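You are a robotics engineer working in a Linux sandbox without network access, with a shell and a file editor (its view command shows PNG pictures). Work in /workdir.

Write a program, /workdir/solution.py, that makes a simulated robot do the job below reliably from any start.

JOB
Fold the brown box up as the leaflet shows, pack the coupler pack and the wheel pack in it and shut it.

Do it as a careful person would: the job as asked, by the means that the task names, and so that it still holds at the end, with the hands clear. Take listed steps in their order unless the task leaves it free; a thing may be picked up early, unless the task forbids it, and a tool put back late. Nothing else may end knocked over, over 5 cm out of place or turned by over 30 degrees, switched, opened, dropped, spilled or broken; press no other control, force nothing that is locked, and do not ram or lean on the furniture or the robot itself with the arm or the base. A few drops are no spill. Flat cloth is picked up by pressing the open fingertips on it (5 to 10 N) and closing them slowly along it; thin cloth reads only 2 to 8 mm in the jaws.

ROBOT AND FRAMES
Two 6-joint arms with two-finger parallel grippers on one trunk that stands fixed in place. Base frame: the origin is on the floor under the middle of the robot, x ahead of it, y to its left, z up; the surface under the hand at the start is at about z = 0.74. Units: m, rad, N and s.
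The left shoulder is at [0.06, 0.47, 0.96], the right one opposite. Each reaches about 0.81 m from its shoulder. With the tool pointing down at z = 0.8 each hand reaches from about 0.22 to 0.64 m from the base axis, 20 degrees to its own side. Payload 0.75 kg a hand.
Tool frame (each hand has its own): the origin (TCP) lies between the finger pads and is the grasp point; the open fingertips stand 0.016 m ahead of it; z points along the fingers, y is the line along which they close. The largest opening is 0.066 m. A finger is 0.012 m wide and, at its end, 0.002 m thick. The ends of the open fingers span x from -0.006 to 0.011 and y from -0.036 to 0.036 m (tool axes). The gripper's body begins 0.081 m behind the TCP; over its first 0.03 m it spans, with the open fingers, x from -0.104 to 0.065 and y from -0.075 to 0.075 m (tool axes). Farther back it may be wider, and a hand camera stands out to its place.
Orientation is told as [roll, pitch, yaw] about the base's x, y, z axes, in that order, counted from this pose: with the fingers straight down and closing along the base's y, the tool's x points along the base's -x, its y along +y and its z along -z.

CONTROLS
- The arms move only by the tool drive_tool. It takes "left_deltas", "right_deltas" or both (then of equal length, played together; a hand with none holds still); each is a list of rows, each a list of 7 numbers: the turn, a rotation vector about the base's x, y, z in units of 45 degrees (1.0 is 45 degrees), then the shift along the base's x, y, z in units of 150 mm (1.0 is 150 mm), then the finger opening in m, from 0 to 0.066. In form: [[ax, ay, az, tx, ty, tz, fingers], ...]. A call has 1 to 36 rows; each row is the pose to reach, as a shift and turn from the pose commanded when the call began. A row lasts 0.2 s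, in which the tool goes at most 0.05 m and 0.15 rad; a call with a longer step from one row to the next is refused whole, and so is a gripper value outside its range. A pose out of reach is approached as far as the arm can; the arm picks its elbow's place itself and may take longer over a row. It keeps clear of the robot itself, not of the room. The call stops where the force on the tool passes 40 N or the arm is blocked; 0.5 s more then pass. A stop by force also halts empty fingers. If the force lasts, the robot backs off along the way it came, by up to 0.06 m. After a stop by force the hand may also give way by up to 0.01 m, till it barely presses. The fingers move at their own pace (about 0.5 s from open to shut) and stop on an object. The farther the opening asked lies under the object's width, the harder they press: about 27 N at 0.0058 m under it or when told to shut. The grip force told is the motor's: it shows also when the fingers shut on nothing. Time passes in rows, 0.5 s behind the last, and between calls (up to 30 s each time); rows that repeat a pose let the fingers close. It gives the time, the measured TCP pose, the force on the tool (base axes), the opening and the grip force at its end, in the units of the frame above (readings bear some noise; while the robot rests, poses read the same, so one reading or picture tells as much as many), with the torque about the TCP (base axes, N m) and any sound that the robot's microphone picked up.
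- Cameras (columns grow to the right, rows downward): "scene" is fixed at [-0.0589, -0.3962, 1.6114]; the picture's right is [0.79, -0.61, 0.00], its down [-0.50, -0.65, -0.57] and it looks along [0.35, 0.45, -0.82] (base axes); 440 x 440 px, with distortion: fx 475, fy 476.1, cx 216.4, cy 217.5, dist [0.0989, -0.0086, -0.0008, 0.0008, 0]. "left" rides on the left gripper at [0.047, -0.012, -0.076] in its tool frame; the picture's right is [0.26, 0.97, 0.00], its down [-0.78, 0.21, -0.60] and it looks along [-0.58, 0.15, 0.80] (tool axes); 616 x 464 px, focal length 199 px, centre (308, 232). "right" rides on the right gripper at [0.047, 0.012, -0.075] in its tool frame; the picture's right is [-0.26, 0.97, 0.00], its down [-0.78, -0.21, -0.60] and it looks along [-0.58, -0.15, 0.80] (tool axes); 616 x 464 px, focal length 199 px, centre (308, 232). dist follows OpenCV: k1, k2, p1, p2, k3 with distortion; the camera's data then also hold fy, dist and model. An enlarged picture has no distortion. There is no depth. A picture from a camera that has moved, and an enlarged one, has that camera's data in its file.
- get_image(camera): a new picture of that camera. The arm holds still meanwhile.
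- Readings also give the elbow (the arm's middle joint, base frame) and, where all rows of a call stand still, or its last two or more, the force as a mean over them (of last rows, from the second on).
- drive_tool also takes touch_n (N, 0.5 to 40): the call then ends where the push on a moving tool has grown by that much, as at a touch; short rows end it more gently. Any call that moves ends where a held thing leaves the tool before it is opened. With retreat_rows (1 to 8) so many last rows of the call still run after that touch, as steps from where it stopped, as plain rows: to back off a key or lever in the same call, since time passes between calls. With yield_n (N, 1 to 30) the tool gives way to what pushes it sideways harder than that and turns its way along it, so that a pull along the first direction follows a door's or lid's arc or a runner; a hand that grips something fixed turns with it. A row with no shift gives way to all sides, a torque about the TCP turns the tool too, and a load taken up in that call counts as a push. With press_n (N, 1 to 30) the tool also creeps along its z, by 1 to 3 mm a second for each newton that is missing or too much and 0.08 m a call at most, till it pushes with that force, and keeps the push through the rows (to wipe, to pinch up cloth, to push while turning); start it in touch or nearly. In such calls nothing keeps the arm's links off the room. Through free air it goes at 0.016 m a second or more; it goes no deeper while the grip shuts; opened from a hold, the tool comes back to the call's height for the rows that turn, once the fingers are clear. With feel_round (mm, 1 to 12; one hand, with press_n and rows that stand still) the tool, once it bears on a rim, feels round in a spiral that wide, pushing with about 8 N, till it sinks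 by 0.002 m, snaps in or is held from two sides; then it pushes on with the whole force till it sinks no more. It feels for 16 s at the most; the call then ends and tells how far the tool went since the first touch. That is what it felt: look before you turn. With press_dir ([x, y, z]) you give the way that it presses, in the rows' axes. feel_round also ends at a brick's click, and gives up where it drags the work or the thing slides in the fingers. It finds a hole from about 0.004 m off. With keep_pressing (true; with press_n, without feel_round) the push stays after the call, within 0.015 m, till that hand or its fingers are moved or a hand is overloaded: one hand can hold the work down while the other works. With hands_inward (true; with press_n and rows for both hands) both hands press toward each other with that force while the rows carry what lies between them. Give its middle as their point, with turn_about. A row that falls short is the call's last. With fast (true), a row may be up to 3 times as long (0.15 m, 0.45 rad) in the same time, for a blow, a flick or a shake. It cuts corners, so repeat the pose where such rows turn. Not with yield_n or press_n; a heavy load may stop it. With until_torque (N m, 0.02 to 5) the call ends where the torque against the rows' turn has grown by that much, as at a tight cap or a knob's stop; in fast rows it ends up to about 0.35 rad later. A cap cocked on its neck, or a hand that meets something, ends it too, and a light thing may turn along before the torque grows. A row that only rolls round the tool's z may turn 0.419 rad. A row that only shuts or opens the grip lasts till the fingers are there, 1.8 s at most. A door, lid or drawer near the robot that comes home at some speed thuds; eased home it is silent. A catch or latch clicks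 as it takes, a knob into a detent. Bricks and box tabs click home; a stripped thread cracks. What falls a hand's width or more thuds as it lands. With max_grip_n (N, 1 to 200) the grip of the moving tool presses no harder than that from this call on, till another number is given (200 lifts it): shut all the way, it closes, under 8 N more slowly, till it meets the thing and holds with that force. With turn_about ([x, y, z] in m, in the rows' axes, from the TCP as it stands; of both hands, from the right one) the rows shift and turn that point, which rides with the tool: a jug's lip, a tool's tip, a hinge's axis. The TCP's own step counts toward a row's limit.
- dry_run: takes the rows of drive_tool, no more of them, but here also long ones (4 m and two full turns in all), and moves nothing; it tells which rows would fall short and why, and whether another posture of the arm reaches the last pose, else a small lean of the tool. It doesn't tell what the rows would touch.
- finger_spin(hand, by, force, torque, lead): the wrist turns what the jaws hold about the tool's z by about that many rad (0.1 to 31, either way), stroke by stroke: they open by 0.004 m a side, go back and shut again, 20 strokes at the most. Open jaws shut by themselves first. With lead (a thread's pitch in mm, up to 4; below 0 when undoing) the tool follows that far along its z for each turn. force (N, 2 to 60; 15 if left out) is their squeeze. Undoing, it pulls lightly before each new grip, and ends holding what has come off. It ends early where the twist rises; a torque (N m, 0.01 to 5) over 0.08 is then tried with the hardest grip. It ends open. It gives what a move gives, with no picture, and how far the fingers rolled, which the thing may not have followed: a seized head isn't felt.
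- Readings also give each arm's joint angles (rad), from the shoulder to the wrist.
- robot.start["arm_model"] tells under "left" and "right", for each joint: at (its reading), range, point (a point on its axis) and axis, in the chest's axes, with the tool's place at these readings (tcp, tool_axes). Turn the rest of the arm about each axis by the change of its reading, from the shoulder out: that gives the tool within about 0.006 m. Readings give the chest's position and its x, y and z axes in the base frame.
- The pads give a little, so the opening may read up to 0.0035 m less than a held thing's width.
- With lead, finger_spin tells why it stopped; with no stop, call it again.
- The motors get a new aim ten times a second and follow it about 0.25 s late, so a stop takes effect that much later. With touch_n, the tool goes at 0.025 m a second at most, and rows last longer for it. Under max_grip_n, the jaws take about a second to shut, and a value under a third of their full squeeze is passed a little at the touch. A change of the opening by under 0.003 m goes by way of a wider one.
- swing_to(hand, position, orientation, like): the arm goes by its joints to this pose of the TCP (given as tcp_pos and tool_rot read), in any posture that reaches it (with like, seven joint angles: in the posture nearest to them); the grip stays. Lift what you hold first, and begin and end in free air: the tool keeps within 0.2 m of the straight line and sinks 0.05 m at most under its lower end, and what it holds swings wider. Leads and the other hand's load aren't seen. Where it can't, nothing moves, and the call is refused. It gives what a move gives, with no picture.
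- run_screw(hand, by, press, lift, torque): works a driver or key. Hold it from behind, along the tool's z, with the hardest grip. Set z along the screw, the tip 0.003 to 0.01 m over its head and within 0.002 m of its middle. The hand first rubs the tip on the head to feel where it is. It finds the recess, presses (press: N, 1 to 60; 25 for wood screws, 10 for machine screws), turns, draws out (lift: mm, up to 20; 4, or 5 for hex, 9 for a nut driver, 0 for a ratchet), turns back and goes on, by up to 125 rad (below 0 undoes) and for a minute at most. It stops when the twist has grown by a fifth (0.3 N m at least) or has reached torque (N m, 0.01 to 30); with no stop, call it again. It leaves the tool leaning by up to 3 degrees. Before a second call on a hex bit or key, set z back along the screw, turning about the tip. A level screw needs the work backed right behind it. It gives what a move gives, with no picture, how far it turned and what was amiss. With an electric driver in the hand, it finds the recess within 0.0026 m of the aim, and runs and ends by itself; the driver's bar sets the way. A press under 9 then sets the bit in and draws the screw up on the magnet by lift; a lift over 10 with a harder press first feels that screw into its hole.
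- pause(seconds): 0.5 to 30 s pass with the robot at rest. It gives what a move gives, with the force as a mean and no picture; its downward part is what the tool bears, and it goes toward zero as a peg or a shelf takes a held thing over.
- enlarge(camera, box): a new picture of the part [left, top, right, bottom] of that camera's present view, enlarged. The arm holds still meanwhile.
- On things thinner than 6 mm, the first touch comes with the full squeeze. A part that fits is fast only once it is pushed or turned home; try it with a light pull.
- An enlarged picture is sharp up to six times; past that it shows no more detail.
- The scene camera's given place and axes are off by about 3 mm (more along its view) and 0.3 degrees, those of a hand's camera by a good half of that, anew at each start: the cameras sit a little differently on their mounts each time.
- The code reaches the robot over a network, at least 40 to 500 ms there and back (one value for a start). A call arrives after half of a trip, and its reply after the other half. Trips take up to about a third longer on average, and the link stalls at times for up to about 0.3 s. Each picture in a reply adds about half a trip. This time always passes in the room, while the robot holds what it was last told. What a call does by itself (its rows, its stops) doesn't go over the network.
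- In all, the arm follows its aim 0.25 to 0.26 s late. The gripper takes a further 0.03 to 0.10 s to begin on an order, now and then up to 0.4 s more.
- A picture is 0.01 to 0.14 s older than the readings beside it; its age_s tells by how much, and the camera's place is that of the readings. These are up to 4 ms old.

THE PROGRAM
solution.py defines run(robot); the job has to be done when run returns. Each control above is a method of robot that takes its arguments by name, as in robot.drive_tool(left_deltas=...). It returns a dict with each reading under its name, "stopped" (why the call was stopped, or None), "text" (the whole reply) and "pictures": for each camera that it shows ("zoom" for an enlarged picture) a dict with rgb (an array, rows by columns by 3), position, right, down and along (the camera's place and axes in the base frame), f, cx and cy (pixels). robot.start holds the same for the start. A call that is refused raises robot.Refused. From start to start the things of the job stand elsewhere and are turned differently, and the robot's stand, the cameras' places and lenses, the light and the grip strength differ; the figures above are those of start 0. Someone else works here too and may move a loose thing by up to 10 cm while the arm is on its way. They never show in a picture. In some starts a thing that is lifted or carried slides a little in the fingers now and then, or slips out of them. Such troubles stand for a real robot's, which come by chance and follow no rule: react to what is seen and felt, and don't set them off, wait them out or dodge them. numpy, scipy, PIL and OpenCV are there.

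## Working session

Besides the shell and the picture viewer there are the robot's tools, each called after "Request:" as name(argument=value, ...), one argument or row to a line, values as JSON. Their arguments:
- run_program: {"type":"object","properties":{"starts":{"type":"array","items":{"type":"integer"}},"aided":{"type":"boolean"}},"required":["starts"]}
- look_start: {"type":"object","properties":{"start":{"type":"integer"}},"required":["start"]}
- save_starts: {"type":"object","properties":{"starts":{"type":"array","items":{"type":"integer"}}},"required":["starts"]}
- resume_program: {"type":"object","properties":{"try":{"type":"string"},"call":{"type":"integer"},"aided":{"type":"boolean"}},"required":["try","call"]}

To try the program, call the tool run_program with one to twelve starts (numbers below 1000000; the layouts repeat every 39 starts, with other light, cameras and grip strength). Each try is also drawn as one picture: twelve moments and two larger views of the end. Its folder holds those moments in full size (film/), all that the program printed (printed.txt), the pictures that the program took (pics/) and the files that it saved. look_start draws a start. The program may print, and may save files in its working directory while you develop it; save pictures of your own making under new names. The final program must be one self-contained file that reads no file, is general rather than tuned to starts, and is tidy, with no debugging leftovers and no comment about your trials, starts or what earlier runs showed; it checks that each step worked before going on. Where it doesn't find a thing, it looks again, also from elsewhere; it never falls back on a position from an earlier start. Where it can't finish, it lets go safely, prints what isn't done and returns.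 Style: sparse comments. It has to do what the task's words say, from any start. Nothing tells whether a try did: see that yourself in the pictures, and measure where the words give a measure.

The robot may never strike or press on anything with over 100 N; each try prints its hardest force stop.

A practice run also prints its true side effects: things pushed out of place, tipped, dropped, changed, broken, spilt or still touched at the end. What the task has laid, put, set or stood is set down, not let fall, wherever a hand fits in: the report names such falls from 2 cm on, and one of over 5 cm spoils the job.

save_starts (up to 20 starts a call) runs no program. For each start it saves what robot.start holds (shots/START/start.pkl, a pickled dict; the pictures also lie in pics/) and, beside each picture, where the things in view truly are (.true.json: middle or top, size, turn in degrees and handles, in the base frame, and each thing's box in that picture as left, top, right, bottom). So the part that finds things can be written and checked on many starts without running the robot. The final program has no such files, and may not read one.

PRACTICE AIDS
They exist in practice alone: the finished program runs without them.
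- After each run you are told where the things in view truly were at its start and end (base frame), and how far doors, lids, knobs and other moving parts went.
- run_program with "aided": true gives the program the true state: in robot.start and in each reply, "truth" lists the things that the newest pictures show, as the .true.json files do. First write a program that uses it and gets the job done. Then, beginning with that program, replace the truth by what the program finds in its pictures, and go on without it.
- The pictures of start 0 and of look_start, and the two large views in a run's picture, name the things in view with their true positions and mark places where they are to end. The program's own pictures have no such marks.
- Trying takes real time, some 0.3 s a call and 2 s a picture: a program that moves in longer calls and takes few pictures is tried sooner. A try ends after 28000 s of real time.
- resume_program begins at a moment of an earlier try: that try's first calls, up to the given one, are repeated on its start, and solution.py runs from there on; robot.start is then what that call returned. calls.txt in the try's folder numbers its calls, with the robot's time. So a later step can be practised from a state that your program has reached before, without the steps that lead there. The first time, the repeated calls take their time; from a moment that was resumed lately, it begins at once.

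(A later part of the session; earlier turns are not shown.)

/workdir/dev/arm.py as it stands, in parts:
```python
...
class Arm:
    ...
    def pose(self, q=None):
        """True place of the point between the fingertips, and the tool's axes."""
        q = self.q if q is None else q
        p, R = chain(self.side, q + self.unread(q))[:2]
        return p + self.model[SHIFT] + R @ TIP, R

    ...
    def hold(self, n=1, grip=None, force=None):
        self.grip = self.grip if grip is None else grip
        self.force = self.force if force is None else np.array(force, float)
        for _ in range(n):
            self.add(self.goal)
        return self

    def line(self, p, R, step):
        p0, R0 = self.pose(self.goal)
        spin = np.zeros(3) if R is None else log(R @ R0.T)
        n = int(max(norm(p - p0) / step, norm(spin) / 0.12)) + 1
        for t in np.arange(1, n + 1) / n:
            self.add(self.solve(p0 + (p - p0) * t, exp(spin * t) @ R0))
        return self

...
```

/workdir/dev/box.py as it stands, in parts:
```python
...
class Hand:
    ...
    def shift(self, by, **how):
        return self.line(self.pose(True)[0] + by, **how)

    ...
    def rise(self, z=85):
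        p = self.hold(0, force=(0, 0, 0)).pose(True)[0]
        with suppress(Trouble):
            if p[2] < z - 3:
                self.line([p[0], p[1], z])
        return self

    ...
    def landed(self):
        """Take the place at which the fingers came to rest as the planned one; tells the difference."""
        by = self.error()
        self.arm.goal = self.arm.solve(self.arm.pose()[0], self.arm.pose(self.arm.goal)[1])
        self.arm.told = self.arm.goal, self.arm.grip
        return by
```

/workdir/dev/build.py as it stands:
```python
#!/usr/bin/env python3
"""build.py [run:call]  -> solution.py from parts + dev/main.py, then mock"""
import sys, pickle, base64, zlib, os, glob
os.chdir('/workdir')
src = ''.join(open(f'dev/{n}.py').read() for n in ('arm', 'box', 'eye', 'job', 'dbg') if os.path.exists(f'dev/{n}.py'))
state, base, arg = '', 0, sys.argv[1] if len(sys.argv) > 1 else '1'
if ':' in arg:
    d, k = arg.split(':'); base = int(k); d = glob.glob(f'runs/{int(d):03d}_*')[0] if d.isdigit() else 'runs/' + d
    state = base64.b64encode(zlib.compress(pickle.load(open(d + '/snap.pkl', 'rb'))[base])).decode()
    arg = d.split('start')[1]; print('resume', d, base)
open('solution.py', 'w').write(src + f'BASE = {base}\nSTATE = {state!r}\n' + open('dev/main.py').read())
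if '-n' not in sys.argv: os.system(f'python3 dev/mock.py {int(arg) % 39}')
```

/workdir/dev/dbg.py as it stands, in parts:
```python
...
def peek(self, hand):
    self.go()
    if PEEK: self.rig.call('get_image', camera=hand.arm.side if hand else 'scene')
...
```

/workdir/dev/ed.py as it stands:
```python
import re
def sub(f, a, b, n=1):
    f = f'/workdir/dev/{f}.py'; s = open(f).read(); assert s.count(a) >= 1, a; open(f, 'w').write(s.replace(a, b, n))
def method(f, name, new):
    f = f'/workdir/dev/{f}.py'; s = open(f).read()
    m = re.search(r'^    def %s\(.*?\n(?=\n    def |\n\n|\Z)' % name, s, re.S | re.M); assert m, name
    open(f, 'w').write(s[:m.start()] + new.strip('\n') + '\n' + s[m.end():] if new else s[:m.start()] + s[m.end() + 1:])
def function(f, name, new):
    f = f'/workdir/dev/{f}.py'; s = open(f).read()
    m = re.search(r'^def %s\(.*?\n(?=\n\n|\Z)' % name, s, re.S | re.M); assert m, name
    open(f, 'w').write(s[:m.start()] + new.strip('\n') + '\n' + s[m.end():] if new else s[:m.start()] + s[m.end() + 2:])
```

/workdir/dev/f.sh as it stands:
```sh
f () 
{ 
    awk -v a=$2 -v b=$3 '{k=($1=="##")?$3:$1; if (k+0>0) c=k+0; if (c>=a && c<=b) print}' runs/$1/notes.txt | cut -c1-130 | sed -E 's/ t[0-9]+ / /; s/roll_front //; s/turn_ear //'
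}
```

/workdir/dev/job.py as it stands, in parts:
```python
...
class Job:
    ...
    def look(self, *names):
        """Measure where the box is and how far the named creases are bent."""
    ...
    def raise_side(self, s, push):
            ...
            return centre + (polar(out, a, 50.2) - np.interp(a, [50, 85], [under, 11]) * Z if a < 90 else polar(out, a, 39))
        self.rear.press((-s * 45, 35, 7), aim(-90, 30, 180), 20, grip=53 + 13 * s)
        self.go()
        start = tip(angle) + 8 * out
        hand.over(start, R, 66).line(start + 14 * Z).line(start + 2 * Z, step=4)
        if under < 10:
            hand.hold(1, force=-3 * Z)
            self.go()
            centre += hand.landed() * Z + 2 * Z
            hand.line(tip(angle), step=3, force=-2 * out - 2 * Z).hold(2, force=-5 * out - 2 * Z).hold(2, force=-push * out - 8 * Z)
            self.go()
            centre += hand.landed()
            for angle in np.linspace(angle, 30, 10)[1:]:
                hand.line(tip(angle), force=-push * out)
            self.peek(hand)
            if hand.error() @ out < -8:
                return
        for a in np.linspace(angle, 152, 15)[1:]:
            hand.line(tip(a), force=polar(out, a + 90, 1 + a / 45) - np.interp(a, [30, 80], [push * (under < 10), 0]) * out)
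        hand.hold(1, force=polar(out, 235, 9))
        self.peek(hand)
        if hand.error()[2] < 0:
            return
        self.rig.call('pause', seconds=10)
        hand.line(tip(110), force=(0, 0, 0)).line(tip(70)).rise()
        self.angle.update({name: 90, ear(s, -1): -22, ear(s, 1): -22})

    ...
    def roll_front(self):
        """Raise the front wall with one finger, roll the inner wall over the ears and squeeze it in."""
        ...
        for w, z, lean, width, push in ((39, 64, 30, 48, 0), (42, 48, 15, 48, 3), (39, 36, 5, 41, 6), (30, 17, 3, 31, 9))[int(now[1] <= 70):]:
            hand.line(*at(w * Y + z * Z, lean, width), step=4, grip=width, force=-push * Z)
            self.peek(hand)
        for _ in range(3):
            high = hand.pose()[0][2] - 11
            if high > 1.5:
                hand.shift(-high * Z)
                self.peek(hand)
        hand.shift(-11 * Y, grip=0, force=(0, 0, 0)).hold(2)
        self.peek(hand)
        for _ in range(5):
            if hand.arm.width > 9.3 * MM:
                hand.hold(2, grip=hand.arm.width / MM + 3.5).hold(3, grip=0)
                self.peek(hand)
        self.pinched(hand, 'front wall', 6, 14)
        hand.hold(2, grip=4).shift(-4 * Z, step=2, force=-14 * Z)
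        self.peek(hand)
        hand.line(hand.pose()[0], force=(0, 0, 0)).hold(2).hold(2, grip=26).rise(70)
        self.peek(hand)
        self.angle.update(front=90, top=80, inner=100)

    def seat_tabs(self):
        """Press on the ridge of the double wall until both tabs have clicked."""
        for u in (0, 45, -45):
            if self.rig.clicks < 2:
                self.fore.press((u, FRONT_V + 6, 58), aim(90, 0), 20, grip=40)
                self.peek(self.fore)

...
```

Request:
run_program(
  starts=[9,16,22,29,57,15,3,4],
  aided=true,
)

```text
start 9: the program ran to its end; ended at 698 s after 283 calls; force stops 1, the hardest at 40 N; side effects: none; picture: runs/054_start9/film.png
truly, at the start (base frame, m): brown box middle [0.357, -0.129, 0.741], turned 4.0 degrees; coupler pack middle [0.404, 0.294, 0.748], turned -12.0 degrees; brown box inside top [0.357, -0.128, 0.743], turned 4.0 degrees; wheel pack middle [0.375, -0.39, 0.748], turned -90.0 degrees; brown box inner wall middle [0.368, -0.281, 0.741], turned to -0.0 degrees (shut 90.0, open 0.0); brown box wall top middle [0.366, -0.253, 0.741], turned to -0.0 degrees (shut 90.0, open 0.0); brown box right front ear middle [0.486, -0.215, 0.741], turned to -0.0 degrees (shut 90.0, open 0.0); brown box front wall middle [0.364, -0.224, 0.741], turned to -0.0 degrees (shut 90.0, open 0.0); brown box left lid wing middle [0.233, 0.049, 0.741], turned to 0.0 degrees (shut 90.0, open 0.0); brown box lid middle [0.344, 0.054, 0.741], turned to -0.0 degrees (shut 90.0, open 0.0); brown box lid flap middle [0.338, 0.139, 0.741], turned to 0.0 degrees (shut 90.0, open 0.0); brown box back wall middle [0.35, -0.035, 0.741], turned to -0.0 degrees (shut 90.0, open 0.0); brown box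 left back ear middle [0.229, -0.044, 0.741], turned to 0.0 degrees (shut 90.0, open 0.0); brown box right side middle [0.479, -0.121, 0.741], turned to 0.0 degrees (shut 90.0, open 0.0); brown box left front ear middle [0.243, -0.233, 0.741], turned to -0.0 degrees (shut 90.0, open 0.0); brown box right lid wing middle [0.455, 0.065, 0.741], turned to 0.0 degrees (shut 90.0, open 0.0)
truly, at the end (base frame, m): brown box middle [0.364, 0.0, 0.741], turned -1.0 degrees; coupler pack middle [0.403, 0.348, 0.748], turned -86.0 degrees; brown box inside top [0.364, 0.002, 0.743], turned -1.0 degrees; wheel pack middle [0.375, -0.39, 0.748], turned -90.0 degrees; brown box inner wall middle [0.363, -0.074, 0.793], turned to 65.6 degrees (shut 90.0, open 0.0); brown box wall top middle [0.362, -0.099, 0.785], turned to 52.5 degrees (shut 90.0, open 0.0); brown box front wall middle [0.363, -0.085, 0.762], turned to 51.8 degrees (shut 90.0, open 0.0); brown box left front ear middle [0.295, -0.066, 0.767], turned to 86.9 degrees (shut 90.0, open 0.0); brown box right front ear middle [0.43, -0.068, 0.767], turned to 86.9 degrees (shut 90.0, open 0.0); brown box lid flap middle [0.37, 0.269, 0.742], turned to 0.2 degrees (shut 90.0, open 0.0); brown box lid middle [0.368, 0.184, 0.742], turned to -0.0 degrees (shut 90.0, open 0.0); brown box left side middle [0.268, 0.002, 0.767], turned to 89.5 degrees (shut 90.0, open 0.0); brown box right side middle [0.461, -0.002, 0.767], turned to 89.5 degrees (shut 90.0, open 0.0); brown box left lid wing middle [0.257, 0.19, 0.742], turned to 0.1 degrees (shut 90.0, open 0.0); brown box right lid wing middle [0.479, 0.185, 0.742], turned to 0.1 degrees (shut 90.0, open 0.0); brown box left back ear middle [0.298, 0.068, 0.767],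 turned to 89.4 degrees (shut 90.0, open 0.0)
truly, parts that move: brown box inner wall turns from 90 (shut) to 0 (open) degrees: -0 at the start, -0 to 111.1 on the way, 65.6 at the end; brown box wall top turns from 90 (shut) to 0 (open) degrees: -0 at the start, -0.3 to 97.2 on the way, 52.5 at the end; brown box right front ear turns from 90 (shut) to 0 (open) degrees: -0 at the start, -69.3 to 144.3 on the way, 86.9 at the end; brown box front wall turns from 90 (shut) to 0 (open) degrees: -0 at the start, -2.4 to 90.6 on the way, 51.8 at the end; brown box left lid wing turns from 90 (shut) to 0 (open) degrees: 0 at the start, 0 to 0.2 on the way, 0.1 at the end; brown box lid turns from 90 (shut) to 0 (open) degrees: -0 at the start, -0.5 to 2.7 on the way, -0 at the end; brown box lid flap turns from 90 (shut) to 0 (open) degrees: 0 at the start, 0 to 0.2 on the way, 0.2 at the end; brown box back wall turns from 90 (shut) to 0 (open) degrees: -0 at the start, -3.7 to 1.4 on the way, 0.4 at the end

start 16: the program ran to its end; ended at 555 s after 203 calls; force stops 0; side effects: none; picture: runs/054_start16/film.png
truly, at the start (base frame, m): brown box middle [0.446, -0.029, 0.741], turned 1.0 degrees; coupler pack middle [0.525, 0.347, 0.748], turned 39.0 degrees; brown box inside top [0.446, -0.028, 0.743], turned 1.0 degrees; wheel pack middle [0.381, -0.305, 0.748], turned 77.0 degrees; brown box left front ear middle [0.325, -0.127, 0.741], turned to -0.0 degrees (shut 90.0, open 0.0); brown box left lid wing middle [0.331, 0.156, 0.741], turned to 0.0 degrees (shut 90.0, open 0.0); brown box left back ear middle [0.322, 0.063, 0.741], turned to 0.0 degrees (shut 90.0, open 0.0); brown box left side middle [0.323, -0.032, 0.741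], turned to 0.0 degrees (shut 90.0, open 0.0); brown box front wall middle [0.447, -0.124, 0.741], turned to -0.0 degrees (shut 90.0, open 0.0); brown box lid middle [0.442, 0.155, 0.741], turned to -0.0 degrees (shut 90.0, open 0.0); brown box wall top middle [0.448, -0.153, 0.741], turned to -0.0 degrees (shut 90.0, open 0.0); brown box back wall middle [0.444, 0.065, 0.741], turned to -0.0 degrees (shut 90.0, open 0.0); brown box inner wall middle [0.448, -0.181, 0.741], turned to -0.0 degrees (shut 90.0, open 0.0); brown box lid flap middle [0.441, 0.24, 0.741], turned to 0.0 degrees (shut 90.0, open 0.0); brown box right lid wing middle [0.553, 0.16, 0.741], turned to 0.0 degrees (shut 90.0, open 0.0); brown box right front ear middle [0.569, -0.122, 0.741], turned to -0.0 degrees (shut 90.0, open 0.0)
truly, at the end (base frame, m): brown box middle [0.345, -0.045, 0.742], turned -6.0 degrees; coupler pack middle [0.525, 0.347, 0.748], turned 39.0 degrees; brown box inside top [0.345, -0.044, 0.743], turned -6.0 degrees; wheel pack middle [0.381, -0.305, 0.748], turned 77.0 degrees; brown box wall top middle [0.338, -0.111, 0.794], turned to 70.8 degrees (shut 90.0, open 0.0); brown box inner wall middle [0.339, -0.106, 0.77], turned to 103.8 degrees (shut 90.0, open 0.0); brown box front wall middle [0.338, -0.114, 0.767], turned to 89.4 degrees (shut 90.0, open 0.0); brown box lid flap middle [0.372, 0.223, 0.742], turned to 0.3 degrees (shut 90.0, open 0.0); brown box lid middle [0.363, 0.138, 0.741], turned to 0.3 degrees (shut 90.0, open 0.0); brown box right side middle [0.441, -0.055, 0.767], turned to 90.1 degrees (shut 90.0, open 0.0); brown box left lid wing middle [0.253, 0.152, 0.742], turned to 0.2 degrees (shut 90.0, open 0.0); brown box left side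 middle [0.249, -0.036, 0.767], turned to 90.1 degrees (shut 90.0, open 0.0); brown box right lid wing middle [0.474, 0.13, 0.742], turned to 0.4 degrees (shut 90.0, open 0.0); brown box left back ear middle [0.284, 0.027, 0.767], turned to 89.8 degrees (shut 90.0, open 0.0); brown box back wall middle [0.354, 0.049, 0.742], turned to -0.4 degrees (shut 90.0, open 0.0); brown box right back ear middle [0.419, 0.015, 0.767], turned to 87.0 degrees (shut 90.0, open 0.0)
truly, parts that move: brown box left front ear turns from 90 (shut) to 0 (open) degrees: -0 at the start, -63.1 to 143.6 on the way, 89.6 at the end; brown box left lid wing turns from 90 (shut) to 0 (open) degrees: 0 at the start, 0 to 0.3 on the way, 0.2 at the end; brown box left back ear turns from 90 (shut) to 0 (open) degrees: 0 at the start, -63 to 152 on the way, 89.8 at the end; brown box left side turns from 90 (shut) to 0 (open) degrees: 0 at the start, 0 to 156.1 on the way, 90.1 at the end; brown box front wall turns from 90 (shut) to 0 (open) degrees: -0 at the start, -4.4 to 90.5 on the way, 89.4 at the end; brown box lid turns from 90 (shut) to 0 (open) degrees: -0 at the start, -0.3 to 2.4 on the way, 0.3 at the end; brown box wall top turns from 90 (shut) to 0 (open) degrees: -0 at the start, -0.3 to 97.4 on the way, 70.8 at the end; brown box back wall turns from 90 (shut) to 0 (open) degrees: -0 at the start, -3.3 to 1.2 on the way, -0.4 at the end

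start 22: the program ran to its end; ended at 687 s after 253 calls; force stops 0; side effects: none; picture: runs/054_start22/film.png
truly, at the start (base frame, m): brown box middle [0.425, -0.063, 0.741], turned 165.0 degrees; coupler pack middle [0.47, 0.285, 0.748], turned 101.0 degrees; brown box inside top [0.424, -0.065, 0.743], turned 165.0 degrees; wheel pack middle [0.375, -0.446, 0.748], turned 11.0 degrees; brown box right front ear middle [0.331, 0.06, 0.741], turned to -0.0 degrees (shut 90.0, open 0.0); brown box right side middle [0.307, -0.032, 0.741], turned to 0.0 degrees (shut 90.0, open 0.0); brown box front wall middle [0.449, 0.028, 0.741], turned to -0.0 degrees (shut 90.0, open 0.0); brown box wall top middle [0.457, 0.056, 0.741], turned to -0.0 degrees (shut 90.0, open 0.0); brown box inner wall middle [0.464, 0.084, 0.741], turned to -0.0 degrees (shut 90.0, open 0.0); brown box right back ear middle [0.283, -0.123, 0.741], turned to 0.0 degrees (shut 90.0, open 0.0); brown box right lid wing middle [0.269, -0.216, 0.741], turned to 0.0 degrees (shut 90.0, open 0.0); brown box back wall middle [0.4, -0.155, 0.741], turned to -0.0 degrees (shut 90.0, open 0.0); brown box lid middle [0.377, -0.241, 0.741], turned to -0.0 degrees (shut 90.0, open 0.0); brown box lid flap middle [0.355, -0.323, 0.741], turned to 0.0 degrees (shut 90.0, open 0.0); brown box left front ear middle [0.567, -0.003, 0.741], turned to -0.0 degrees (shut 90.0, open 0.0); brown box left lid wing middle [0.484, -0.273, 0.741], turned to 0.0 degrees (shut 90.0, open 0.0)
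truly, at the end (base frame, m): brown box wall top middle [0.365, 0.085, 0.793], turned to 87.9 degrees (shut 90.0, open 0.0); brown box front wall middle [0.365, 0.088, 0.767], turned to 89.4 degrees (shut 90.0, open 0.0); brown box inner wall middle [0.365, 0.081, 0.768], turned to 91.3 degrees (shut 90.0, open 0.0); brown box lid flap middle [0.365, 0.076, 0.768], turned to 85.7 degrees (shut 90.0, open 0.0); brown box lid middle [0.368, 0.012, 0.791], turned to 94.0 degrees (shut 90.0, open 0.0); brown box right lid wing middle [0.275, 0.01, 0.771], turned to 89.7 degrees (shut 90.0, open 0.0); brown box right side middle [0.271, 0.015, 0.767], turned to 90.0 degrees (shut 90.0, open 0.0); brown box left side middle [0.464, 0.022, 0.767], turned to 90.1 degrees (shut 90.0, open 0.0); brown box back wall middle [0.37, -0.051, 0.767], turned to 87.6 degrees (shut 90.0, open 0.0)
truly, parts that move: brown box right front ear turns from 90 (shut) to 0 (open) degrees: -0 at the start, -59.8 to 143.3 on the way, 89.6 at the end; brown box right side turns from 90 (shut) to 0 (open) degrees: 0 at the start, 0 to 155.1 on the way, 90 at the end; brown box front wall turns from 90 (shut) to 0 (open) degrees: -0 at the start, -2.9 to 90.6 on the way, 89.4 at the end; brown box wall top turns from 90 (shut) to 0 (open) degrees: -0 at the start, -0.1 to 97.5 on the way, 87.9 at the end; brown box inner wall turns from 90 (shut) to 0 (open) degrees: -0 at the start, -0 to 109.6 on the way, 91.3 at the end; brown box right back ear turns from 90 (shut) to 0 (open) degrees: 0 at the start, -59.8 to 151 on the way, 89.6 at the end; brown box right lid wing turns from 90 (shut) to 0 (open) degrees: 0 at the start, 0 to 153 on the way, 89.7 at the end; brown box back wall turns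 from 90 (shut) to 0 (open) degrees: -0 at the start, -2.4 to 90.5 on the way, 87.6 at the end

start 29: the program ran to its end; ended at 763 s after 298 calls; force stops 1, the hardest at 40 N; side effects: none; picture: runs/054_start29/film.png
truly, at the start (base frame, m): brown box middle [0.436, -0.114, 0.741], turned 27.0 degrees; coupler pack middle [0.506, 0.356, 0.748], turned 27.0 degrees; brown box inside top [0.435, -0.113, 0.743], turned 27.0 degrees; wheel pack middle [0.393, -0.397, 0.748], turned 155.0 degrees; brown box lid flap middle [0.315, 0.126, 0.741], turned to -0.0 degrees (shut 90.0, open 0.0); brown box left front ear middle [0.369, -0.254, 0.741], turned to -0.0 degrees (shut 90.0, open 0.0); brown box lid middle [0.353, 0.05, 0.741], turned to -0.0 degrees (shut 90.0, open 0.0); brown box left lid wing middle [0.253, 0.003, 0.741], turned to 0.0 degrees (shut 90.0, open 0.0); brown box left side middle [0.326, -0.169, 0.741], turned to 0.0 degrees (shut 90.0, open 0.0); brown box back wall middle [0.393, -0.03, 0.741], turned to -0.0 degrees (shut 90.0, open 0.0); brown box front wall middle [0.478, -0.199, 0.741], turned to -0.0 degrees (shut 90.0, open 0.0); brown box wall top middle [0.491, -0.225, 0.741], turned to -0.0 degrees (shut 90.0, open 0.0); brown box left back ear middle [0.284, -0.085, 0.741], turned to 0.0 degrees (shut 90.0, open 0.0); brown box right lid wing middle [0.451, 0.103, 0.741], turned to 0.0 degrees (shut 90.0, open 0.0); brown box inner wall middle [0.504, -0.25, 0.741], turned to -0.0 degrees (shut 90.0, open 0.0); brown box right back ear middle [0.503, 0.024, 0.741], turned to 0.0 degrees (shut 90.0, open 0.0)
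truly, at the end (base frame, m): brown box wall top middle [0.363, -0.087, 0.793], turned to 82.4 degrees (shut 90.0, open 0.0); brown box front wall middle [0.363, -0.09, 0.767], turned to 89.5 degrees (shut 90.0, open 0.0); brown box lid flap middle [0.364, -0.078, 0.769], turned to 86.5 degrees (shut 90.0, open 0.0); brown box inner wall middle [0.363, -0.083, 0.768], turned to 96.8 degrees (shut 90.0, open 0.0); brown box lid middle [0.368, -0.014, 0.792], turned to 93.3 degrees (shut 90.0, open 0.0); brown box left lid wing middle [0.276, -0.01, 0.772], turned to 90.5 degrees (shut 90.0, open 0.0); brown box right side middle [0.464, -0.028, 0.767], turned to 89.8 degrees (shut 90.0, open 0.0); brown box left side middle [0.271, -0.014, 0.767], turned to 89.9 degrees (shut 90.0, open 0.0); brown box back wall middle [0.373, 0.049, 0.767], turned to 87.6 degrees (shut 90.0, open 0.0); box leaflet middle [0.747, -0.012, 0.873], turned -85.0 degrees
truly, parts that move: brown box lid flap turns from 90 (shut) to 0 (open) degrees: -0 at the start, -32.6 to 121.4 on the way, 86.5 at the end; brown box left front ear turns from 90 (shut) to 0 (open) degrees: -0 at the start, -65.4 to 143.4 on the way, 89.6 at the end; brown box lid turns from 90 (shut) to 0 (open) degrees: -0 at the start, -4.3 to 93.3 on the way, 93.3 at the end; brown box left lid wing turns from 90 (shut) to 0 (open) degrees: 0 at the start, 0 to 153.7 on the way, 90.5 at the end; brown box left side turns from 90 (shut) to 0 (open) degrees: 0 at the start, 0 to 156.8 on the way, 89.9 at the end; brown box back wall turns from 90 (shut) to 0 (open) degrees: -0 at the start, -2.2 to 90.5 on the way, 87.6 at the end; brown box front wall turns from 90 (shut) to 0 (open) degrees: -0 at the start, -3.1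 to 90.5 on the way, 89.5 at the end; brown box wall top turns from 90 (shut) to 0 (open) degrees: -0 at the start, -0.2 to 97.5 on the way, 82.4 at the end

start 57: the program ran to its end; ended at 365 s after 132 calls; force stops 1, the hardest at 40 N; side effects: none; picture: runs/054_start57/film.png
truly, at the start (base frame, m): brown box middle [0.416, -0.039, 0.741], turned 9.0 degrees; coupler pack middle [0.314, 0.39, 0.748], turned 87.0 degrees; brown box inside top [0.416, -0.038, 0.743], turned 9.0 degrees; wheel pack middle [0.368, -0.308, 0.748], turned -43.0 degrees; brown box left front ear middle [0.311, -0.153, 0.741], turned to -0.0 degrees (shut 90.0, open 0.0); brown box left side middle [0.295, -0.059, 0.741], turned to 0.0 degrees (shut 90.0, open 0.0); brown box lid flap middle [0.372, 0.226, 0.741], turned to 0.0 degrees (shut 90.0, open 0.0); brown box lid middle [0.386, 0.142, 0.741], turned to -0.0 degrees (shut 90.0, open 0.0); brown box front wall middle [0.431, -0.133, 0.741], turned to -0.0 degrees (shut 90.0, open 0.0); brown box wall top middle [0.436, -0.161, 0.741], turned to -0.0 degrees (shut 90.0, open 0.0); brown box inner wall middle [0.441, -0.189, 0.741], turned to -0.0 degrees (shut 90.0, open 0.0); brown box left lid wing middle [0.276, 0.127, 0.741], turned to 0.0 degrees (shut 90.0, open 0.0); brown box right lid wing middle [0.495, 0.163, 0.741], turned to 0.0 degrees (shut 90.0, open 0.0); brown box back wall middle [0.401, 0.054, 0.741], turned to -0.0 degrees (shut 90.0, open 0.0); brown box left back ear middle [0.28, 0.034, 0.741], turned to 0.0 degrees (shut 90.0, open 0.0); brown box right back ear middle [0.521, 0.073, 0.741], turned to 0.0 degrees (shut 90.0, open 0.0)
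truly, at the end (base frame, m): brown box middle [0.412, -0.017, 0.742], turned -1.0 degrees; coupler pack middle [0.314, 0.39, 0.748], turned 87.0 degrees; brown box inside top [0.412, -0.016, 0.743], turned -1.0 degrees; wheel pack middle [0.368, -0.308, 0.748], turned -43.0 degrees; brown box left front ear middle [0.346, -0.08, 0.765], turned to 94.0 degrees (shut 90.0, open 0.0); brown box wall top middle [0.411, -0.141, 0.742], turned to 0.4 degrees (shut 90.0, open 0.0); brown box inner wall middle [0.41, -0.169, 0.742], turned to -0.0 degrees (shut 90.0, open 0.0); brown box left side middle [0.318, -0.016, 0.767], turned to 94.3 degrees (shut 90.0, open 0.0); brown box front wall middle [0.411, -0.112, 0.742], turned to 0.6 degrees (shut 90.0, open 0.0); brown box left lid wing middle [0.304, 0.172, 0.742], turned to 0.5 degrees (shut 90.0, open 0.0); brown box lid flap middle [0.416, 0.252, 0.742], turned to 0.3 degrees (shut 90.0, open 0.0); brown box lid middle [0.415, 0.167, 0.741], turned to 0.3 degrees (shut 90.0, open 0.0); brown box left back ear middle [0.303, 0.073, 0.768], turned to -35.5 degrees (shut 90.0, open 0.0); brown box right front ear middle [0.519, -0.112, 0.766], turned to -19.4 degrees (shut 90.0, open 0.0); brown box back wall middle [0.414, 0.078, 0.742], turned to -0.4 degrees (shut 90.0, open 0.0); brown box right side middle [0.51, -0.019, 0.767], turned to 86.6 degrees (shut 90.0, open 0.0)
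truly, parts that move: brown box left front ear turns from 90 (shut) to 0 (open) degrees: -0 at the start, -66.6 to 94.2 on the way, 94 at the end; brown box left side turns from 90 (shut) to 0 (open) degrees: 0 at the start, 0 to 157.2 on the way, 94.3 at the end; brown box lid flap turns from 90 (shut) to 0 (open) degrees: 0 at the start, 0 to 0.3 on the way, 0.3 at the end; brown box lid turns from 90 (shut) to 0 (open) degrees: -0 at the start, -0.5 to 2.5 on the way, 0.3 at the end; brown box front wall turns from 90 (shut) to 0 (open) degrees: -0 at the start, -0.1 to 1 on the way, 0.6 at the end; brown box wall top turns from 90 (shut) to 0 (open) degrees: -0 at the start, -0 to 0.4 on the way, 0.4 at the end; brown box inner wall turns from 90 (shut) to 0 (open) degrees: -0 at the start, -0 to -0 on the way, -0 at the end; brown box left lid wing turns from 90 (shut) to 0 (open) degrees: 0 at the start, 0 to 0.5 on the way, 0.5 at the end

start 15: the program ran to its end; ended at 788 s after 305 calls; force stops 0; side effects: none; picture: runs/054_start15/film.png
truly, at the start (base frame, m): brown box middle [0.291, -0.063, 0.741], turned -18.0 degrees; coupler pack middle [0.324, 0.294, 0.748], turned -49.0 degrees; brown box inside top [0.291, -0.062, 0.743], turned -18.0 degrees; wheel pack middle [0.422, -0.434, 0.748], turned 94.0 degrees; brown box back wall middle [0.32, 0.027, 0.741], turned to -0.0 degrees (shut 90.0, open 0.0); brown box lid middle [0.348, 0.112, 0.741], turned to -0.0 degrees (shut 90.0, open 0.0); brown box right lid wing middle [0.455, 0.08, 0.741], turned to 0.0 degrees (shut 90.0, open 0.0); brown box right back ear middle [0.436, -0.012, 0.741], turned to 0.0 degrees (shut 90.0, open 0.0); brown box lid flap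 middle [0.375, 0.193, 0.741], turned to 0.0 degrees (shut 90.0, open 0.0); brown box left lid wing middle [0.244, 0.149, 0.741], turned to 0.0 degrees (shut 90.0, open 0.0); brown box left back ear middle [0.204, 0.064, 0.741], turned to 0.0 degrees (shut 90.0, open 0.0); box leaflet middle [0.607, 0.051, 0.873], turned -88.0 degrees; brown box right side middle [0.407, -0.101, 0.741], turned to 0.0 degrees (shut 90.0, open 0.0); blue lead middle [0.501, -0.532, 0.743]; brown box left side middle [0.175, -0.025, 0.741], turned to -0.0 degrees (shut 90.0, open 0.0); brown box right front ear middle [0.377, -0.191, 0.741], turned to -0.0 degrees (shut 90.0, open 0.0)
truly, at the end (base frame, m): brown box wall top middle [0.358, -0.083, 0.793], turned to 84.1 degrees (shut 90.0, open 0.0); brown box front wall middle [0.358, -0.086, 0.767], turned to 89.5 degrees (shut 90.0, open 0.0); brown box lid flap middle [0.358, -0.075, 0.77], turned to 86.6 degrees (shut 90.0, open 0.0); brown box inner wall middle [0.358, -0.079, 0.768], turned to 95.0 degrees (shut 90.0, open 0.0); brown box lid middle [0.361, -0.01, 0.792], turned to 93.1 degrees (shut 90.0, open 0.0); brown box left lid wing middle [0.269, -0.008, 0.773], turned to 89.7 degrees (shut 90.0, open 0.0); brown box right side middle [0.458, -0.021, 0.767], turned to 90.0 degrees (shut 90.0, open 0.0); brown box left side middle [0.265, -0.013, 0.767], turned to 90.0 degrees (shut 90.0, open 0.0); brown box back wall middle [0.364, 0.053, 0.767], turned to 87.5 degrees (shut 90.0, open 0.0); box leaflet middle [0.609, 0.052, 0.873], turned -87.0 degrees
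truly, parts that move: brown box back wall turns from 90 (shut) to 0 (open) degrees: -0 at the start, -3.4 to 90.5 on the way, 87.5 at the end; brown box lid turns from 90 (shut) to 0 (open) degrees: -0 at the start, -4.5 to 93.2 on the way, 93.1 at the end; brown box right lid wing turns from 90 (shut) to 0 (open) degrees: 0 at the start, 0 to 154 on the way, 90.6 at the end; brown box right back ear turns from 90 (shut) to 0 (open) degrees: 0 at the start, -55.8 to 149.9 on the way, 90 at the end; brown box lid flap turns from 90 (shut) to 0 (open) degrees: 0 at the start, -27.6 to 119.5 on the way, 86.6 at the end; brown box left lid wing turns from 90 (shut) to 0 (open) degrees: 0 at the start, 0 to 152.4 on the way, 89.7 at the end; brown box left back ear turns from 90 (shut) to 0 (open) degrees: 0 at the start, -68.1 to 150.1 on the way, 89.5 at the end; brown box right side turns from 90 (shut) to 0 (open) degrees: 0 at the start, 0 to 154.2 on the way, 90 at the end

start 3: the program ran to its end; ended at 707 s after 270 calls; force stops 3, the hardest at 40 N; side effects: none; picture: runs/054_start3/film.png
truly, at the start (base frame, m): brown box middle [0.355, -0.056, 0.741], turned -13.0 degrees; coupler pack middle [0.373, 0.331, 0.748], turned -142.0 degrees; brown box inside top [0.355, -0.055, 0.743], turned -13.0 degrees; wheel pack middle [0.402, -0.366, 0.748], turned 102.0 degrees; brown box lid middle [0.396, 0.123, 0.741], turned to -0.0 degrees (shut 90.0, open 0.0); brown box lid flap middle [0.415, 0.206, 0.741], turned to 0.0 degrees (shut 90.0, open 0.0); brown box left lid wing middle [0.288, 0.151, 0.741], turned to 0.0 degrees (shut 90.0, open 0.0); brown box back wall middle [0.376, 0.036, 0.741], turned to -0.0 degrees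 (shut 90.0, open 0.0); brown box right lid wing middle [0.505, 0.101, 0.741], turned to 0.0 degrees (shut 90.0, open 0.0); brown box left back ear middle [0.257, 0.063, 0.741], turned to 0.0 degrees (shut 90.0, open 0.0); brown box right back ear middle [0.495, 0.008, 0.741], turned to 0.0 degrees (shut 90.0, open 0.0); brown box front wall middle [0.334, -0.149, 0.741], turned to -0.0 degrees (shut 90.0, open 0.0); brown box wall top middle [0.328, -0.177, 0.741], turned to -0.0 degrees (shut 90.0, open 0.0); brown box inner wall middle [0.321, -0.205, 0.741], turned to -0.0 degrees (shut 90.0, open 0.0); brown box left side middle [0.236, -0.029, 0.741], turned to 0.0 degrees (shut 90.0, open 0.0); brown box left front ear middle [0.215, -0.122, 0.741], turned to -0.0 degrees (shut 90.0, open 0.0)
truly, at the end (base frame, m): brown box wall top middle [0.365, -0.086, 0.793], turned to 83.6 degrees (shut 90.0, open 0.0); brown box front wall middle [0.365, -0.09, 0.767], turned to 89.5 degrees (shut 90.0, open 0.0); brown box lid flap middle [0.365, -0.078, 0.77], turned to 86.5 degrees (shut 90.0, open 0.0); brown box inner wall middle [0.365, -0.083, 0.768], turned to 95.6 degrees (shut 90.0, open 0.0); brown box lid middle [0.368, -0.013, 0.792], turned to 93.3 degrees (shut 90.0, open 0.0); brown box left lid wing middle [0.276, -0.012, 0.772], turned to 89.1 degrees (shut 90.0, open 0.0); brown box left side middle [0.271, -0.016, 0.767], turned to 90.0 degrees (shut 90.0, open 0.0); brown box right side middle [0.464, -0.025, 0.767], turned to 90.0 degrees (shut 90.0, open 0.0); brown box back wall middle [0.371, 0.05, 0.767], turned to 87.6 degrees (shut 90.0, open 0.0); box leaflet middle [0.7, 0.046, 0.873], turned -76.0 degrees
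truly, parts that move: brown box lid turns from 90 (shut) to 0 (open) degrees: -0 at the start, -5 to 93.6 on the way, 93.3 at the end; brown box lid flap turns from 90 (shut) to 0 (open) degrees: 0 at the start, -23.8 to 120 on the way, 86.5 at the end; brown box left lid wing turns from 90 (shut) to 0 (open) degrees: 0 at the start, 0 to 151.2 on the way, 89.1 at the end; brown box back wall turns from 90 (shut) to 0 (open) degrees: -0 at the start, -4 to 90.5 on the way, 87.6 at the end; brown box right lid wing turns from 90 (shut) to 0 (open) degrees: 0 at the start, 0 to 156.1 on the way, 91.5 at the end; brown box left back ear turns from 90 (shut) to 0 (open) degrees: 0 at the start, -56.9 to 151.8 on the way, 89.5 at the end; brown box right back ear turns from 90 (shut) to 0 (open) degrees: 0 at the start, -73.1 to 145.6 on the way, 90.1 at the end; brown box front wall turns from 90 (shut) to 0 (open) degrees: -0 at the start, -3.6 to 90.6 on the way, 89.5 at the end

start 4: the program ran to its end; ended at 522 s after 230 calls; force stops 0; side effects: none; picture: runs/054_start4/film.png
truly, at the start (base frame, m): brown box middle [0.399, 0.007, 0.741], turned -23.0 degrees; coupler pack middle [0.347, 0.333, 0.748], turned 90.0 degrees; brown box inside top [0.399, 0.009, 0.743], turned -23.0 degrees; wheel pack middle [0.423, -0.285, 0.748], turned -15.0 degrees; brown box left lid wing middle [0.369, 0.223, 0.741], turned to 0.0 degrees (shut 90.0, open 0.0); brown box left back ear middle [0.323, 0.141, 0.741], turned to 0.0 degrees (shut 90.0, open 0.0); brown box wall top middle [0.351, -0.107, 0.741], turned to -0.0 degrees (shut 90.0, open 0.0); brown box inner wall middle [0.34, -0.133, 0.741], turned to -0.0 degrees (shut 90.0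, open 0.0); brown box front wall middle [0.362, -0.08, 0.741], turned to -0.0 degrees (shut 90.0, open 0.0); brown box lid middle [0.47, 0.177, 0.741], turned to -0.0 degrees (shut 90.0, open 0.0); brown box back wall middle [0.435, 0.094, 0.741], turned to -0.0 degrees (shut 90.0, open 0.0); brown box left front ear middle [0.249, -0.033, 0.741], turned to -0.0 degrees (shut 90.0, open 0.0); brown box lid flap middle [0.503, 0.255, 0.741], turned to 0.0 degrees (shut 90.0, open 0.0); brown box left side middle [0.286, 0.055, 0.741], turned to 0.0 degrees (shut 90.0, open 0.0); brown box right front ear middle [0.474, -0.128, 0.741], turned to -0.0 degrees (shut 90.0, open 0.0); brown box right lid wing middle [0.574, 0.137, 0.741], turned to 0.0 degrees (shut 90.0, open 0.0)
truly, at the end (base frame, m): brown box middle [0.349, -0.046, 0.742], turned -7.0 degrees; coupler pack middle [0.344, 0.349, 0.748], turned 67.0 degrees; brown box inside top [0.349, -0.044, 0.743], turned -7.0 degrees; wheel pack middle [0.423, -0.285, 0.748], turned -15.0 degrees; brown box wall top middle [0.341, -0.111, 0.794], turned to 70.3 degrees (shut 90.0, open 0.0); brown box inner wall middle [0.341, -0.106, 0.77], turned to 106.0 degrees (shut 90.0, open 0.0); brown box front wall middle [0.34, -0.114, 0.767], turned to 89.6 degrees (shut 90.0, open 0.0); brown box lid flap middle [0.382, 0.222, 0.742], turned to 0.1 degrees (shut 90.0, open 0.0); brown box lid middle [0.372, 0.137, 0.741], turned to 0.2 degrees (shut 90.0, open 0.0); brown box right side middle [0.445, -0.057, 0.767], turned to 89.9 degrees (shut 90.0, open 0.0); brown box left lid wing middle [0.262, 0.154, 0.742], turned to 0.3 degrees (shut 90.0, open 0.0); brown box left side middle [0.253, -0.034, 0.767],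 turned to 89.9 degrees (shut 90.0, open 0.0); brown box right lid wing middle [0.482, 0.127, 0.742], turned to 0.3 degrees (shut 90.0, open 0.0); brown box left back ear middle [0.29, 0.029, 0.767], turned to 87.4 degrees (shut 90.0, open 0.0); brown box back wall middle [0.361, 0.049, 0.742], turned to -0.3 degrees (shut 90.0, open 0.0); brown box right back ear middle [0.425, 0.013, 0.767], turned to 87.2 degrees (shut 90.0, open 0.0)
truly, parts that move: brown box left lid wing turns from 90 (shut) to 0 (open) degrees: 0 at the start, 0 to 0.3 on the way, 0.3 at the end; brown box left back ear turns from 90 (shut) to 0 (open) degrees: 0 at the start, -65.7 to 148.6 on the way, 87.4 at the end; brown box wall top turns from 90 (shut) to 0 (open) degrees: -0 at the start, -0.3 to 97.5 on the way, 70.3 at the end; brown box inner wall turns from 90 (shut) to 0 (open) degrees: -0 at the start, -0 to 110.1 on the way, 106 at the end; brown box front wall turns from 90 (shut) to 0 (open) degrees: -0 at the start, -3.4 to 90.5 on the way, 89.6 at the end; brown box lid turns from 90 (shut) to 0 (open) degrees: -0 at the start, -0.3 to 2.9 on the way, 0.2 at the end; brown box back wall turns from 90 (shut) to 0 (open) degrees: -0 at the start, -3.9 to 1 on the way, -0.3 at the end; brown box left front ear turns from 90 (shut) to 0 (open) degrees: -0 at the start, -65.7 to 143.5 on the way, 89.6 at the end
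```

```bash
cd /workdir; python3 dev/s.py 54 | grep -v "held thing" | cut -c1-230
```

```text
054_start15 DONE qmin 0.76 survey@18 carry@30 slide@35 sidex2@55 slidex2@65 sidex2@85 ear@95 centrex3@116 earx2@135 centre@142 earx2@160 rock@169 front@191 tabs@196 back@207 wingx2@230 flap@241 carryx4@289 lid@305
      While trying to turn in the near front ear: the near front ear is not between the fingers.
      While trying to pack the wheel pack: the wheel pack is not between the fingers.
      While trying to pack the wheel pack: the wheel pack is not between the fingers.
054_start16 FAILED qmin 0.84 survey@18 slide@23 sidex2@43 slide@48 sidex2@68 ear@77 centre@84 ear@93 centre@100 earx2@118 rock@127 front@149 tabsx6@203
      Traceback run:1361 main:1371 work:1239 fold_front:1022 achieve:821 | Trouble('could not lock the front wall')
054_start22 DONE qmin 0.81 survey@18 slidex2@28 sidex2@48 slide@53 sidex3@81 centre@88 earx2@107 centre@114 earx2@132 rock@141 front@162 tabs@167 back@178 wingx2@201 flap@212 carryx2@237 lid@253
054_start29 DONE qmin 0.83 survey@18 slidex2@28 sidex3@56 slide@61 sidex3@85 slide@90 side@102 earx2@121 centre@128 earx2@146 rock@155 front@174 centre@181 front@199 back@210 wingx2@233 flap@244 carryx3@282 lid@298
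     169 stopped in row 2 (left hand): the force on the tool passed its limit at 40 N (the readings are from after the stop); the commanded
      While trying to lock the front wall: a hand was stopped on its way.
      While trying to pack the wheel pack: the wheel pack is not between the fingers.
054_start3 DONE qmin 0.81 survey@18 locate@23 slide@28 sidex2@48 slide@53 sidex2@69 slide@74 side@86 earx2@104 centre@111 earx2@129 rock@138 front@160 tabs@165 back@176 wingx2@199 flap@210 carryx2@236 lidx4@270
     237 stopped in row 27 (left hand): the force on the tool passed its limit at 40 N (the readings are from after the stop); the commande
      While trying to shut the lid: a hand was stopped on its way.
     243 stopped in row 27 (left hand): the force on the tool passed its limit at 40 N (the readings are from after the stop); the commande
      While trying to shut the lid: a hand was stopped on its way.
     249 stopped in row 27 (left hand): the force on the tool passed its limit at 40 N (the readings are from after the stop); the commande
      While trying to shut the lid: a hand was stopped on its way.
054_start4 FAILED qmin 0.9 survey@18 carry@30 slidex3@45 side@53 slide@58 sidex2@76 slide@81 sidex2@101 earx2@120 centre@127 earx2@145 rock@154 front@176 tabsx6@230
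      Traceback run:1361 main:1371 work:1239 fold_front:1022 achieve:821 | Trouble('could not lock the front wall')
054_start57 FAILED qmin 0.86 survey@18 slidex2@28 sidex2@48 slide@53 sidex3@77 slide@82 side@94 ear@104 centre@111 earx3@132
      While trying to turn in the near front ear: the near front ear is not between the fingers.
     100 stopped in row 3 (left hand): the force on the tool passed its limit at 40 N (the readings are from after the stop); the commanded
      While trying to turn in the near front ear: the near front ear is not between the fingers.
      While trying to turn in the near front ear: the near front ear is not between the fingers.
      While trying to turn in the near front ear: the near front ear is not between the fingers.
      Traceback run:1361 main:1371 work:1238 fold_ear:948 achieve:821 | Trouble('could not turn in the near front ear')
054_start9 FAILED qmin 0.84 survey@18 carry@30 slide@35 side@45 slide@50 side@62 slide@67 sidex2@87 earx2@106 centre@113 earx2@131 rock@140 frontx4@216 centre@223 frontx3@283
     153 stopped in row 1 (left hand): the force on the tool passed its limit at 40 N (the readings are from after the stop); the commanded
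      While trying to lock the front wall: a hand was stopped on its way.
      Traceback run:1361 main:1371 work:1239 fold_front:1022 achieve:821 | Trouble('could not lock the front wall')
```

```bash
cd /workdir; . dev/f.sh; f 054_start16 140 168 | cut -c1-110; echo; f 054_start4 166 186 | cut -c1-110; echo; grep -h -B1 -A1 seat_tabs runs/054_start{15,22,3}/notes.txt | cut -c1-130
```

```text
  140 pic r 371 -9 -3.6 fs=90 inner=60
141 r: e -2,2,-3 F 10,16,-10 w8.4/33
  142 pic r 370 -9 -3.7 top=70 inner=110
143 r: e -2,2,1 F 7,13,18 w8.4/33
  144 pic r 370 -10 -3.6 
145 r: e 0,1,3 F 0,-1,-4 w26.4/0
  146 pic r 369 -10 -4.2 inner=108
## look 149 at 374 -6 -3.4 err 6.0 1.6 0.5 q0.92/2 front=95(90) top=43(70) inner=124(108)
150 seat_tabs l: e -2,3,-3 F 1,-1,-3 w65.7/0 r: e -1,-2,-3 F 7,8,23 w39.9/0
  151 pic r 368 -8 -3.9 
152 seat_tabs r: e -1,-2,-4 F 7,9,26 w39.9/0
  153 pic r 367 -9 -4.0 
154 seat_tabs r: e 0,0,-3 F 5,5,23 w39.9/0
  155 pic r 366 -10 -4.2 inner=107
## look 158 at 371 -11 -3.6 err 6.5 0.8 0.6 q0.92/2 inner=141(107)
159 seat_tabs l: e -1,3,-1 F 2,-2,-0 w65.7/0 r: e -1,-2,-3 F 3,2,23 w39.9/0
  160 pic r 365 -12 -4.2 
161 seat_tabs r: e 0,-2,-3 F 8,8,24 w39.9/0
  162 pic r 364 -14 -4.2 
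163 seat_tabs r: e -1,-2,-3 F 4,4,25 w39.9/0
  164 pic r 363 -16 -4.4 
## look 167 at 368 -19 -3.8 err 5.5 0.1 0.5 q0.89/2
168 seat_tabs l: e 1,-2,1 F -5,3,-3 w65.7/0 r: e -1,-2,-3 F 1,-1,25 w39.9/0

166 r: e -2,-0,-2 F -2,0,6 w31.5/2
  167 pic r 378 -5 -4.7 inner=62
168 r: e -5,3,-1 F 8,18,-8 w8.5/32
  169 pic r 376 -7 -4.8 front=90 top=70 inner=110
170 r: e -4,3,3 F 2,9,15 w8.7/20
  171 pic r 376 -8 -4.9 
172 r: e -1,0,3 F 0,-2,-5 w25.8/0
  173 pic r 374 -8 -5.5 inner=109
## look 176 at 367 -9 -5.1 err -5.0 -3.2 0.4 q0.90/2 nfe=85(90) front=94(90) top=49(70) inner=132(109)
177 seat_tabs l: e -2,4,-2 F 1,-1,-3 w66.0/0 r: e 1,-3,-3 F 5,5,21 w39.6/0
  178 pic r 372 -6 -5.5 
179 seat_tabs r: e 1,-2,-3 F 7,7,25 w39.6/0
  180 pic r 371 -7 -5.4 
181 seat_tabs r: e -0,-2,-2 F 5,7,25 w39.3/0
  182 pic r 370 -8 -5.5 
## look 185 at 365 -14 -5.1 err -4.4 -3.5 0.4 q0.90/2 inner=138(108)
186 seat_tabs l: e -2,3,-0 F 0,-2,-2 w66.0/0 r: e -0,-1,-3 F 5,5,28 w39.8/0

## look 191 t458 at 362 -9 -1.9 err 1.7 1.6 0.0 q0.89/2 nfe=99(90) front=95(90) top=44(77) inner=125(102)
192 t462 seat_tabs l: e -2,3,-2 F 2,-2,-3 w65.8/0 r: e -2,-2,-5 F 1,2,17 w39.5/0 ** heard: click, click
  193 pic r 360 -10 -2.0 top=83 inner=96
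--
## look 162 t424 at 371 7 2.6 err 2.3 -1.1 -0.1 q0.88/2 ffe=98(90) nfe=77(90) front=94(90) top=45(76) inner=121(104)
163 t428 seat_tabs l: e -2,-0,-4 F 6,-6,22 w39.6/0 r: e -1,-4,-0 F -1,-1,-3 w66.0/0 ** heard: click, click
  164 pic l 369 8 2.7 top=90 inner=89
--
## look 160 t394 at 372 -6 -3.9 err -0.5 5.2 -0.0 q0.91/2 ffe=104(90) nfe=104(90) front=95(90) top=44(76) inner=126(103)
161 t398 seat_tabs l: e -2,3,-3 F 4,-3,-1 w66.0/0 r: e -1,-3,-4 F 3,4,17 w39.7/0 ** heard: click, click
  162 pic r 373 -11 -4.0 top=82 inner=97
```

```bash
cd /workdir; . dev/f.sh; f 054_start9 140 180 | cut -c1-125; echo; f 054_start29 156 174 | cut -c1-125
```

```text
## look 140 at 362 -11 -2.2 err -4.2 -0.7 -0.0 q0.94/2 front=21
141 l: e -2,0,-2 F -0,1,16 w20.3/0 r: e -1,-1,0 F 5,5,0 w65.8/0
143 r: e 4,4,4 F -1,-3,5 w65.8/0
  144 pic r 368 -7 -1.6 ns=87 ffe=90 nfe=92 front=90 top=62 inner=24
145 r: e 3,0,2 F -3,-7,4 w48.1/0
  146 pic r 368 -7 -1.6 nfe=89 front=86 top=75
147 r: e 4,-0,3 F -4,-6,7 w41.3/0
  148 pic r 368 -7 -1.6 ns=90 top=90 inner=27
149 r: e -3,1,-4 F -5,-4,6 w31.8/0
  150 pic r 368 -7 -1.6 front=89 top=97 inner=56
151 r: e -3,4,-1 F 7,12,-8 w12.7/26
  152 pic r 368 -8 -2.0 top=71 inner=103 back=1
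153 !! stopped in row 1 (left hand): the force on the tool passed its limit at 40 N (the readings are from after t
!! While trying to lock the front wall: a hand was stopped on its way.
154 let_go l: e -1,-2,-1 F 6,-6,-5 w38.2/0 r: e -1,-0,0 F 6,6,-3 w9.5/26
155 let_go l: e -1,1,-1 F 5,-5,-6 w38.2/0 r: e -1,2,-0 F -0,0,-4 w27.4/0
## look 158 at 364 -7 -1.7 err -3.2 0.4 -0.1 q0.84/2 nfe=94(90) front=123(90) top=-1(70) inner=-3(109)
159 l: e -1,-2,-1 F 2,-1,20 w20.4/0 r: e -3,-3,1 F 1,1,-3 w66.0/0
160 r: e 0,-0,-2 F -1,-1,4 w66.0/0
  161 pic r 367 -7 -1.6 ffe=88 nfe=88 front=60 top=53 inner=64
162 r: e 0,-4,-4 F -5,-9,0 w48.4/1
  163 pic r 367 -7 -1.5 front=76 top=54 inner=66
164 r: e -1,-3,-5 F -6,-8,4 w39.6/2
  165 pic r 367 -7 -1.5 ffe=89 nfe=89 front=84 top=58 inner=75
166 r: e -2,-3,-9 F -5,-6,2 w30.7/1
  167 pic r 368 -7 -1.5 front=88 top=71 inner=86
168 r: e -4,1,-8 F 8,16,-13 w8.5/26
  169 pic r 367 -7 -2.0 front=90 top=69 inner=111
170 r: e -5,-1,-6 F 1,6,13 w8.5/26
  171 pic r 366 -8 -2.3 
172 r: e -1,2,1 F 1,0,-4 w25.5/0
  173 pic r 366 -8 -2.3 inner=109
## look 176 at 360 -6 -2.2 err -3.2 0.2 0.0 q0.92/2 front=53 top=81(51) inner=31(65)
177 l: e 0,-1,-1 F 2,-1,17 w19.9/0 r: e -2,-1,3 F -1,1,-2 w65.5/0
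178 r: e 3,-0,1 F -9,-14,4 w66.0/2
  179 pic r 363 -6 -2.1 fs=90 ffe=90 nfe=90 front=90
180 r: e 4,-1,0 F 8,5,-4 w48.3/1

156 l: e -1,-0,-1 F 1,-4,16 w19.8/0 r: e -0,-1,1 F 4,5,-0 w65.9/0
158 r: e 3,2,2 F -4,-6,6 w65.9/0
  159 pic r 376 -9 -4.3 fs=88 ffe=91 nfe=91 front=90 top=66 inner=23
160 r: e 2,1,1 F -6,-8,5 w47.9/0
  161 pic r 376 -9 -4.2 front=89 top=78 inner=21
162 r: e 2,0,0 F -4,-7,6 w41.0/0
  163 pic r 376 -9 -4.2 fs=90 ns=90 ffe=90 nfe=90 top=97 inner=23
164 r: e -2,2,3 F 2,2,0 w31.3/0 !! stopped in row 5 (right hand): the held thing left the tool; the commanded pose
165 l: e 0,2,-1 F -6,8,21 w19.8/0 r: e -2,0,0 F -4,-4,6 w31.5/1
  166 pic r 376 -9 -4.2 inner=55
167 r: e -2,1,-2 F -1,-2,6 w31.3/1
  168 pic r 376 -9 -4.2 inner=59
169 r: e -0,6,0 F -8,-13,-0 w8.6/32 !! stopped in row 2 (left hand): the force on the tool passed its limit at 40 
!! While trying to lock the front wall: a hand was stopped on its way.
170 let_go l: e -1,1,-3 F 6,-7,-5 w37.8/0 r: e -1,3,1 F 0,1,-3 w8.3/33
171 let_go l: e -1,2,-1 F 4,-4,-5 w37.8/0 r: e 1,5,-2 F 0,-1,-5 w26.3/0
## look 174 at 372 -4 -3.8 err -3.5 2.4 0.4 q0.89/2 ffe=95(90) nfe=82(90) front=117(90) top=6(76) inner=-1(103)
```

```bash
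cd /workdir/dev; cat > /tmp/e.py <<'E'
from ed import *
sub('job', """        self.peek(hand)
        for w, z, lean, width, push in""", """        self.peek(hand)
        self.angle.update(front=90, top=76, inner=103)
        for w, z, lean, width, push in""")
sub('job', """        hand.shift(-11 * Y, grip=0, force=(0, 0, 0)).hold(2)
        self.peek(hand)
""", """        self.rear.hold(1, force=(0, 0, 0))
        hand.shift(-11 * Y, grip=0, force=(0, 0, 0))
        self.squeeze_front()

    def squeeze_front(self):
        \"\"\"Pinch the double wall together, then wipe down it with a loosening grip so that the tabs find their slots.\"\"\"
        hand = self.fore.hold(2, grip=0)
        self.peek(hand)
""")
sub('job', """        hand.hold(2, grip=4).shift(-4 * Z, step=2, force=-14 * Z)
        self.peek(hand)
        hand.line(hand.pose()[0], force=(0, 0, 0)).hold(2).hold(2, grip=26).rise(70)
        self.peek(hand)
        self.angle.update(front=90, top=80, inner=100)
""", """        hand.landed()
        hand.hold(2, grip=7.5)
        self.peek(hand)
        hand.shift(-3 * Z, step=2, force=-10 * Z)
        self.peek(hand)
        hand.hold(3, grip=11)
        self.peek(hand)
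        hand.hold(2, grip=26)
        self.peek(hand)
        hand.rise(70)
        self.peek(hand)
""")
E
PYTHONPATH=. python3 /tmp/e.py; cd ..; cat > dev/main.py <<'E'
PEEK = True
def main(job):
    job.roll_front(); job.look('front', 'top', 'inner')
    job.seat_tabs()
E
python3 dev/build.py 054_start16:127 -n
```

```text
resume runs/054_start16 127
```

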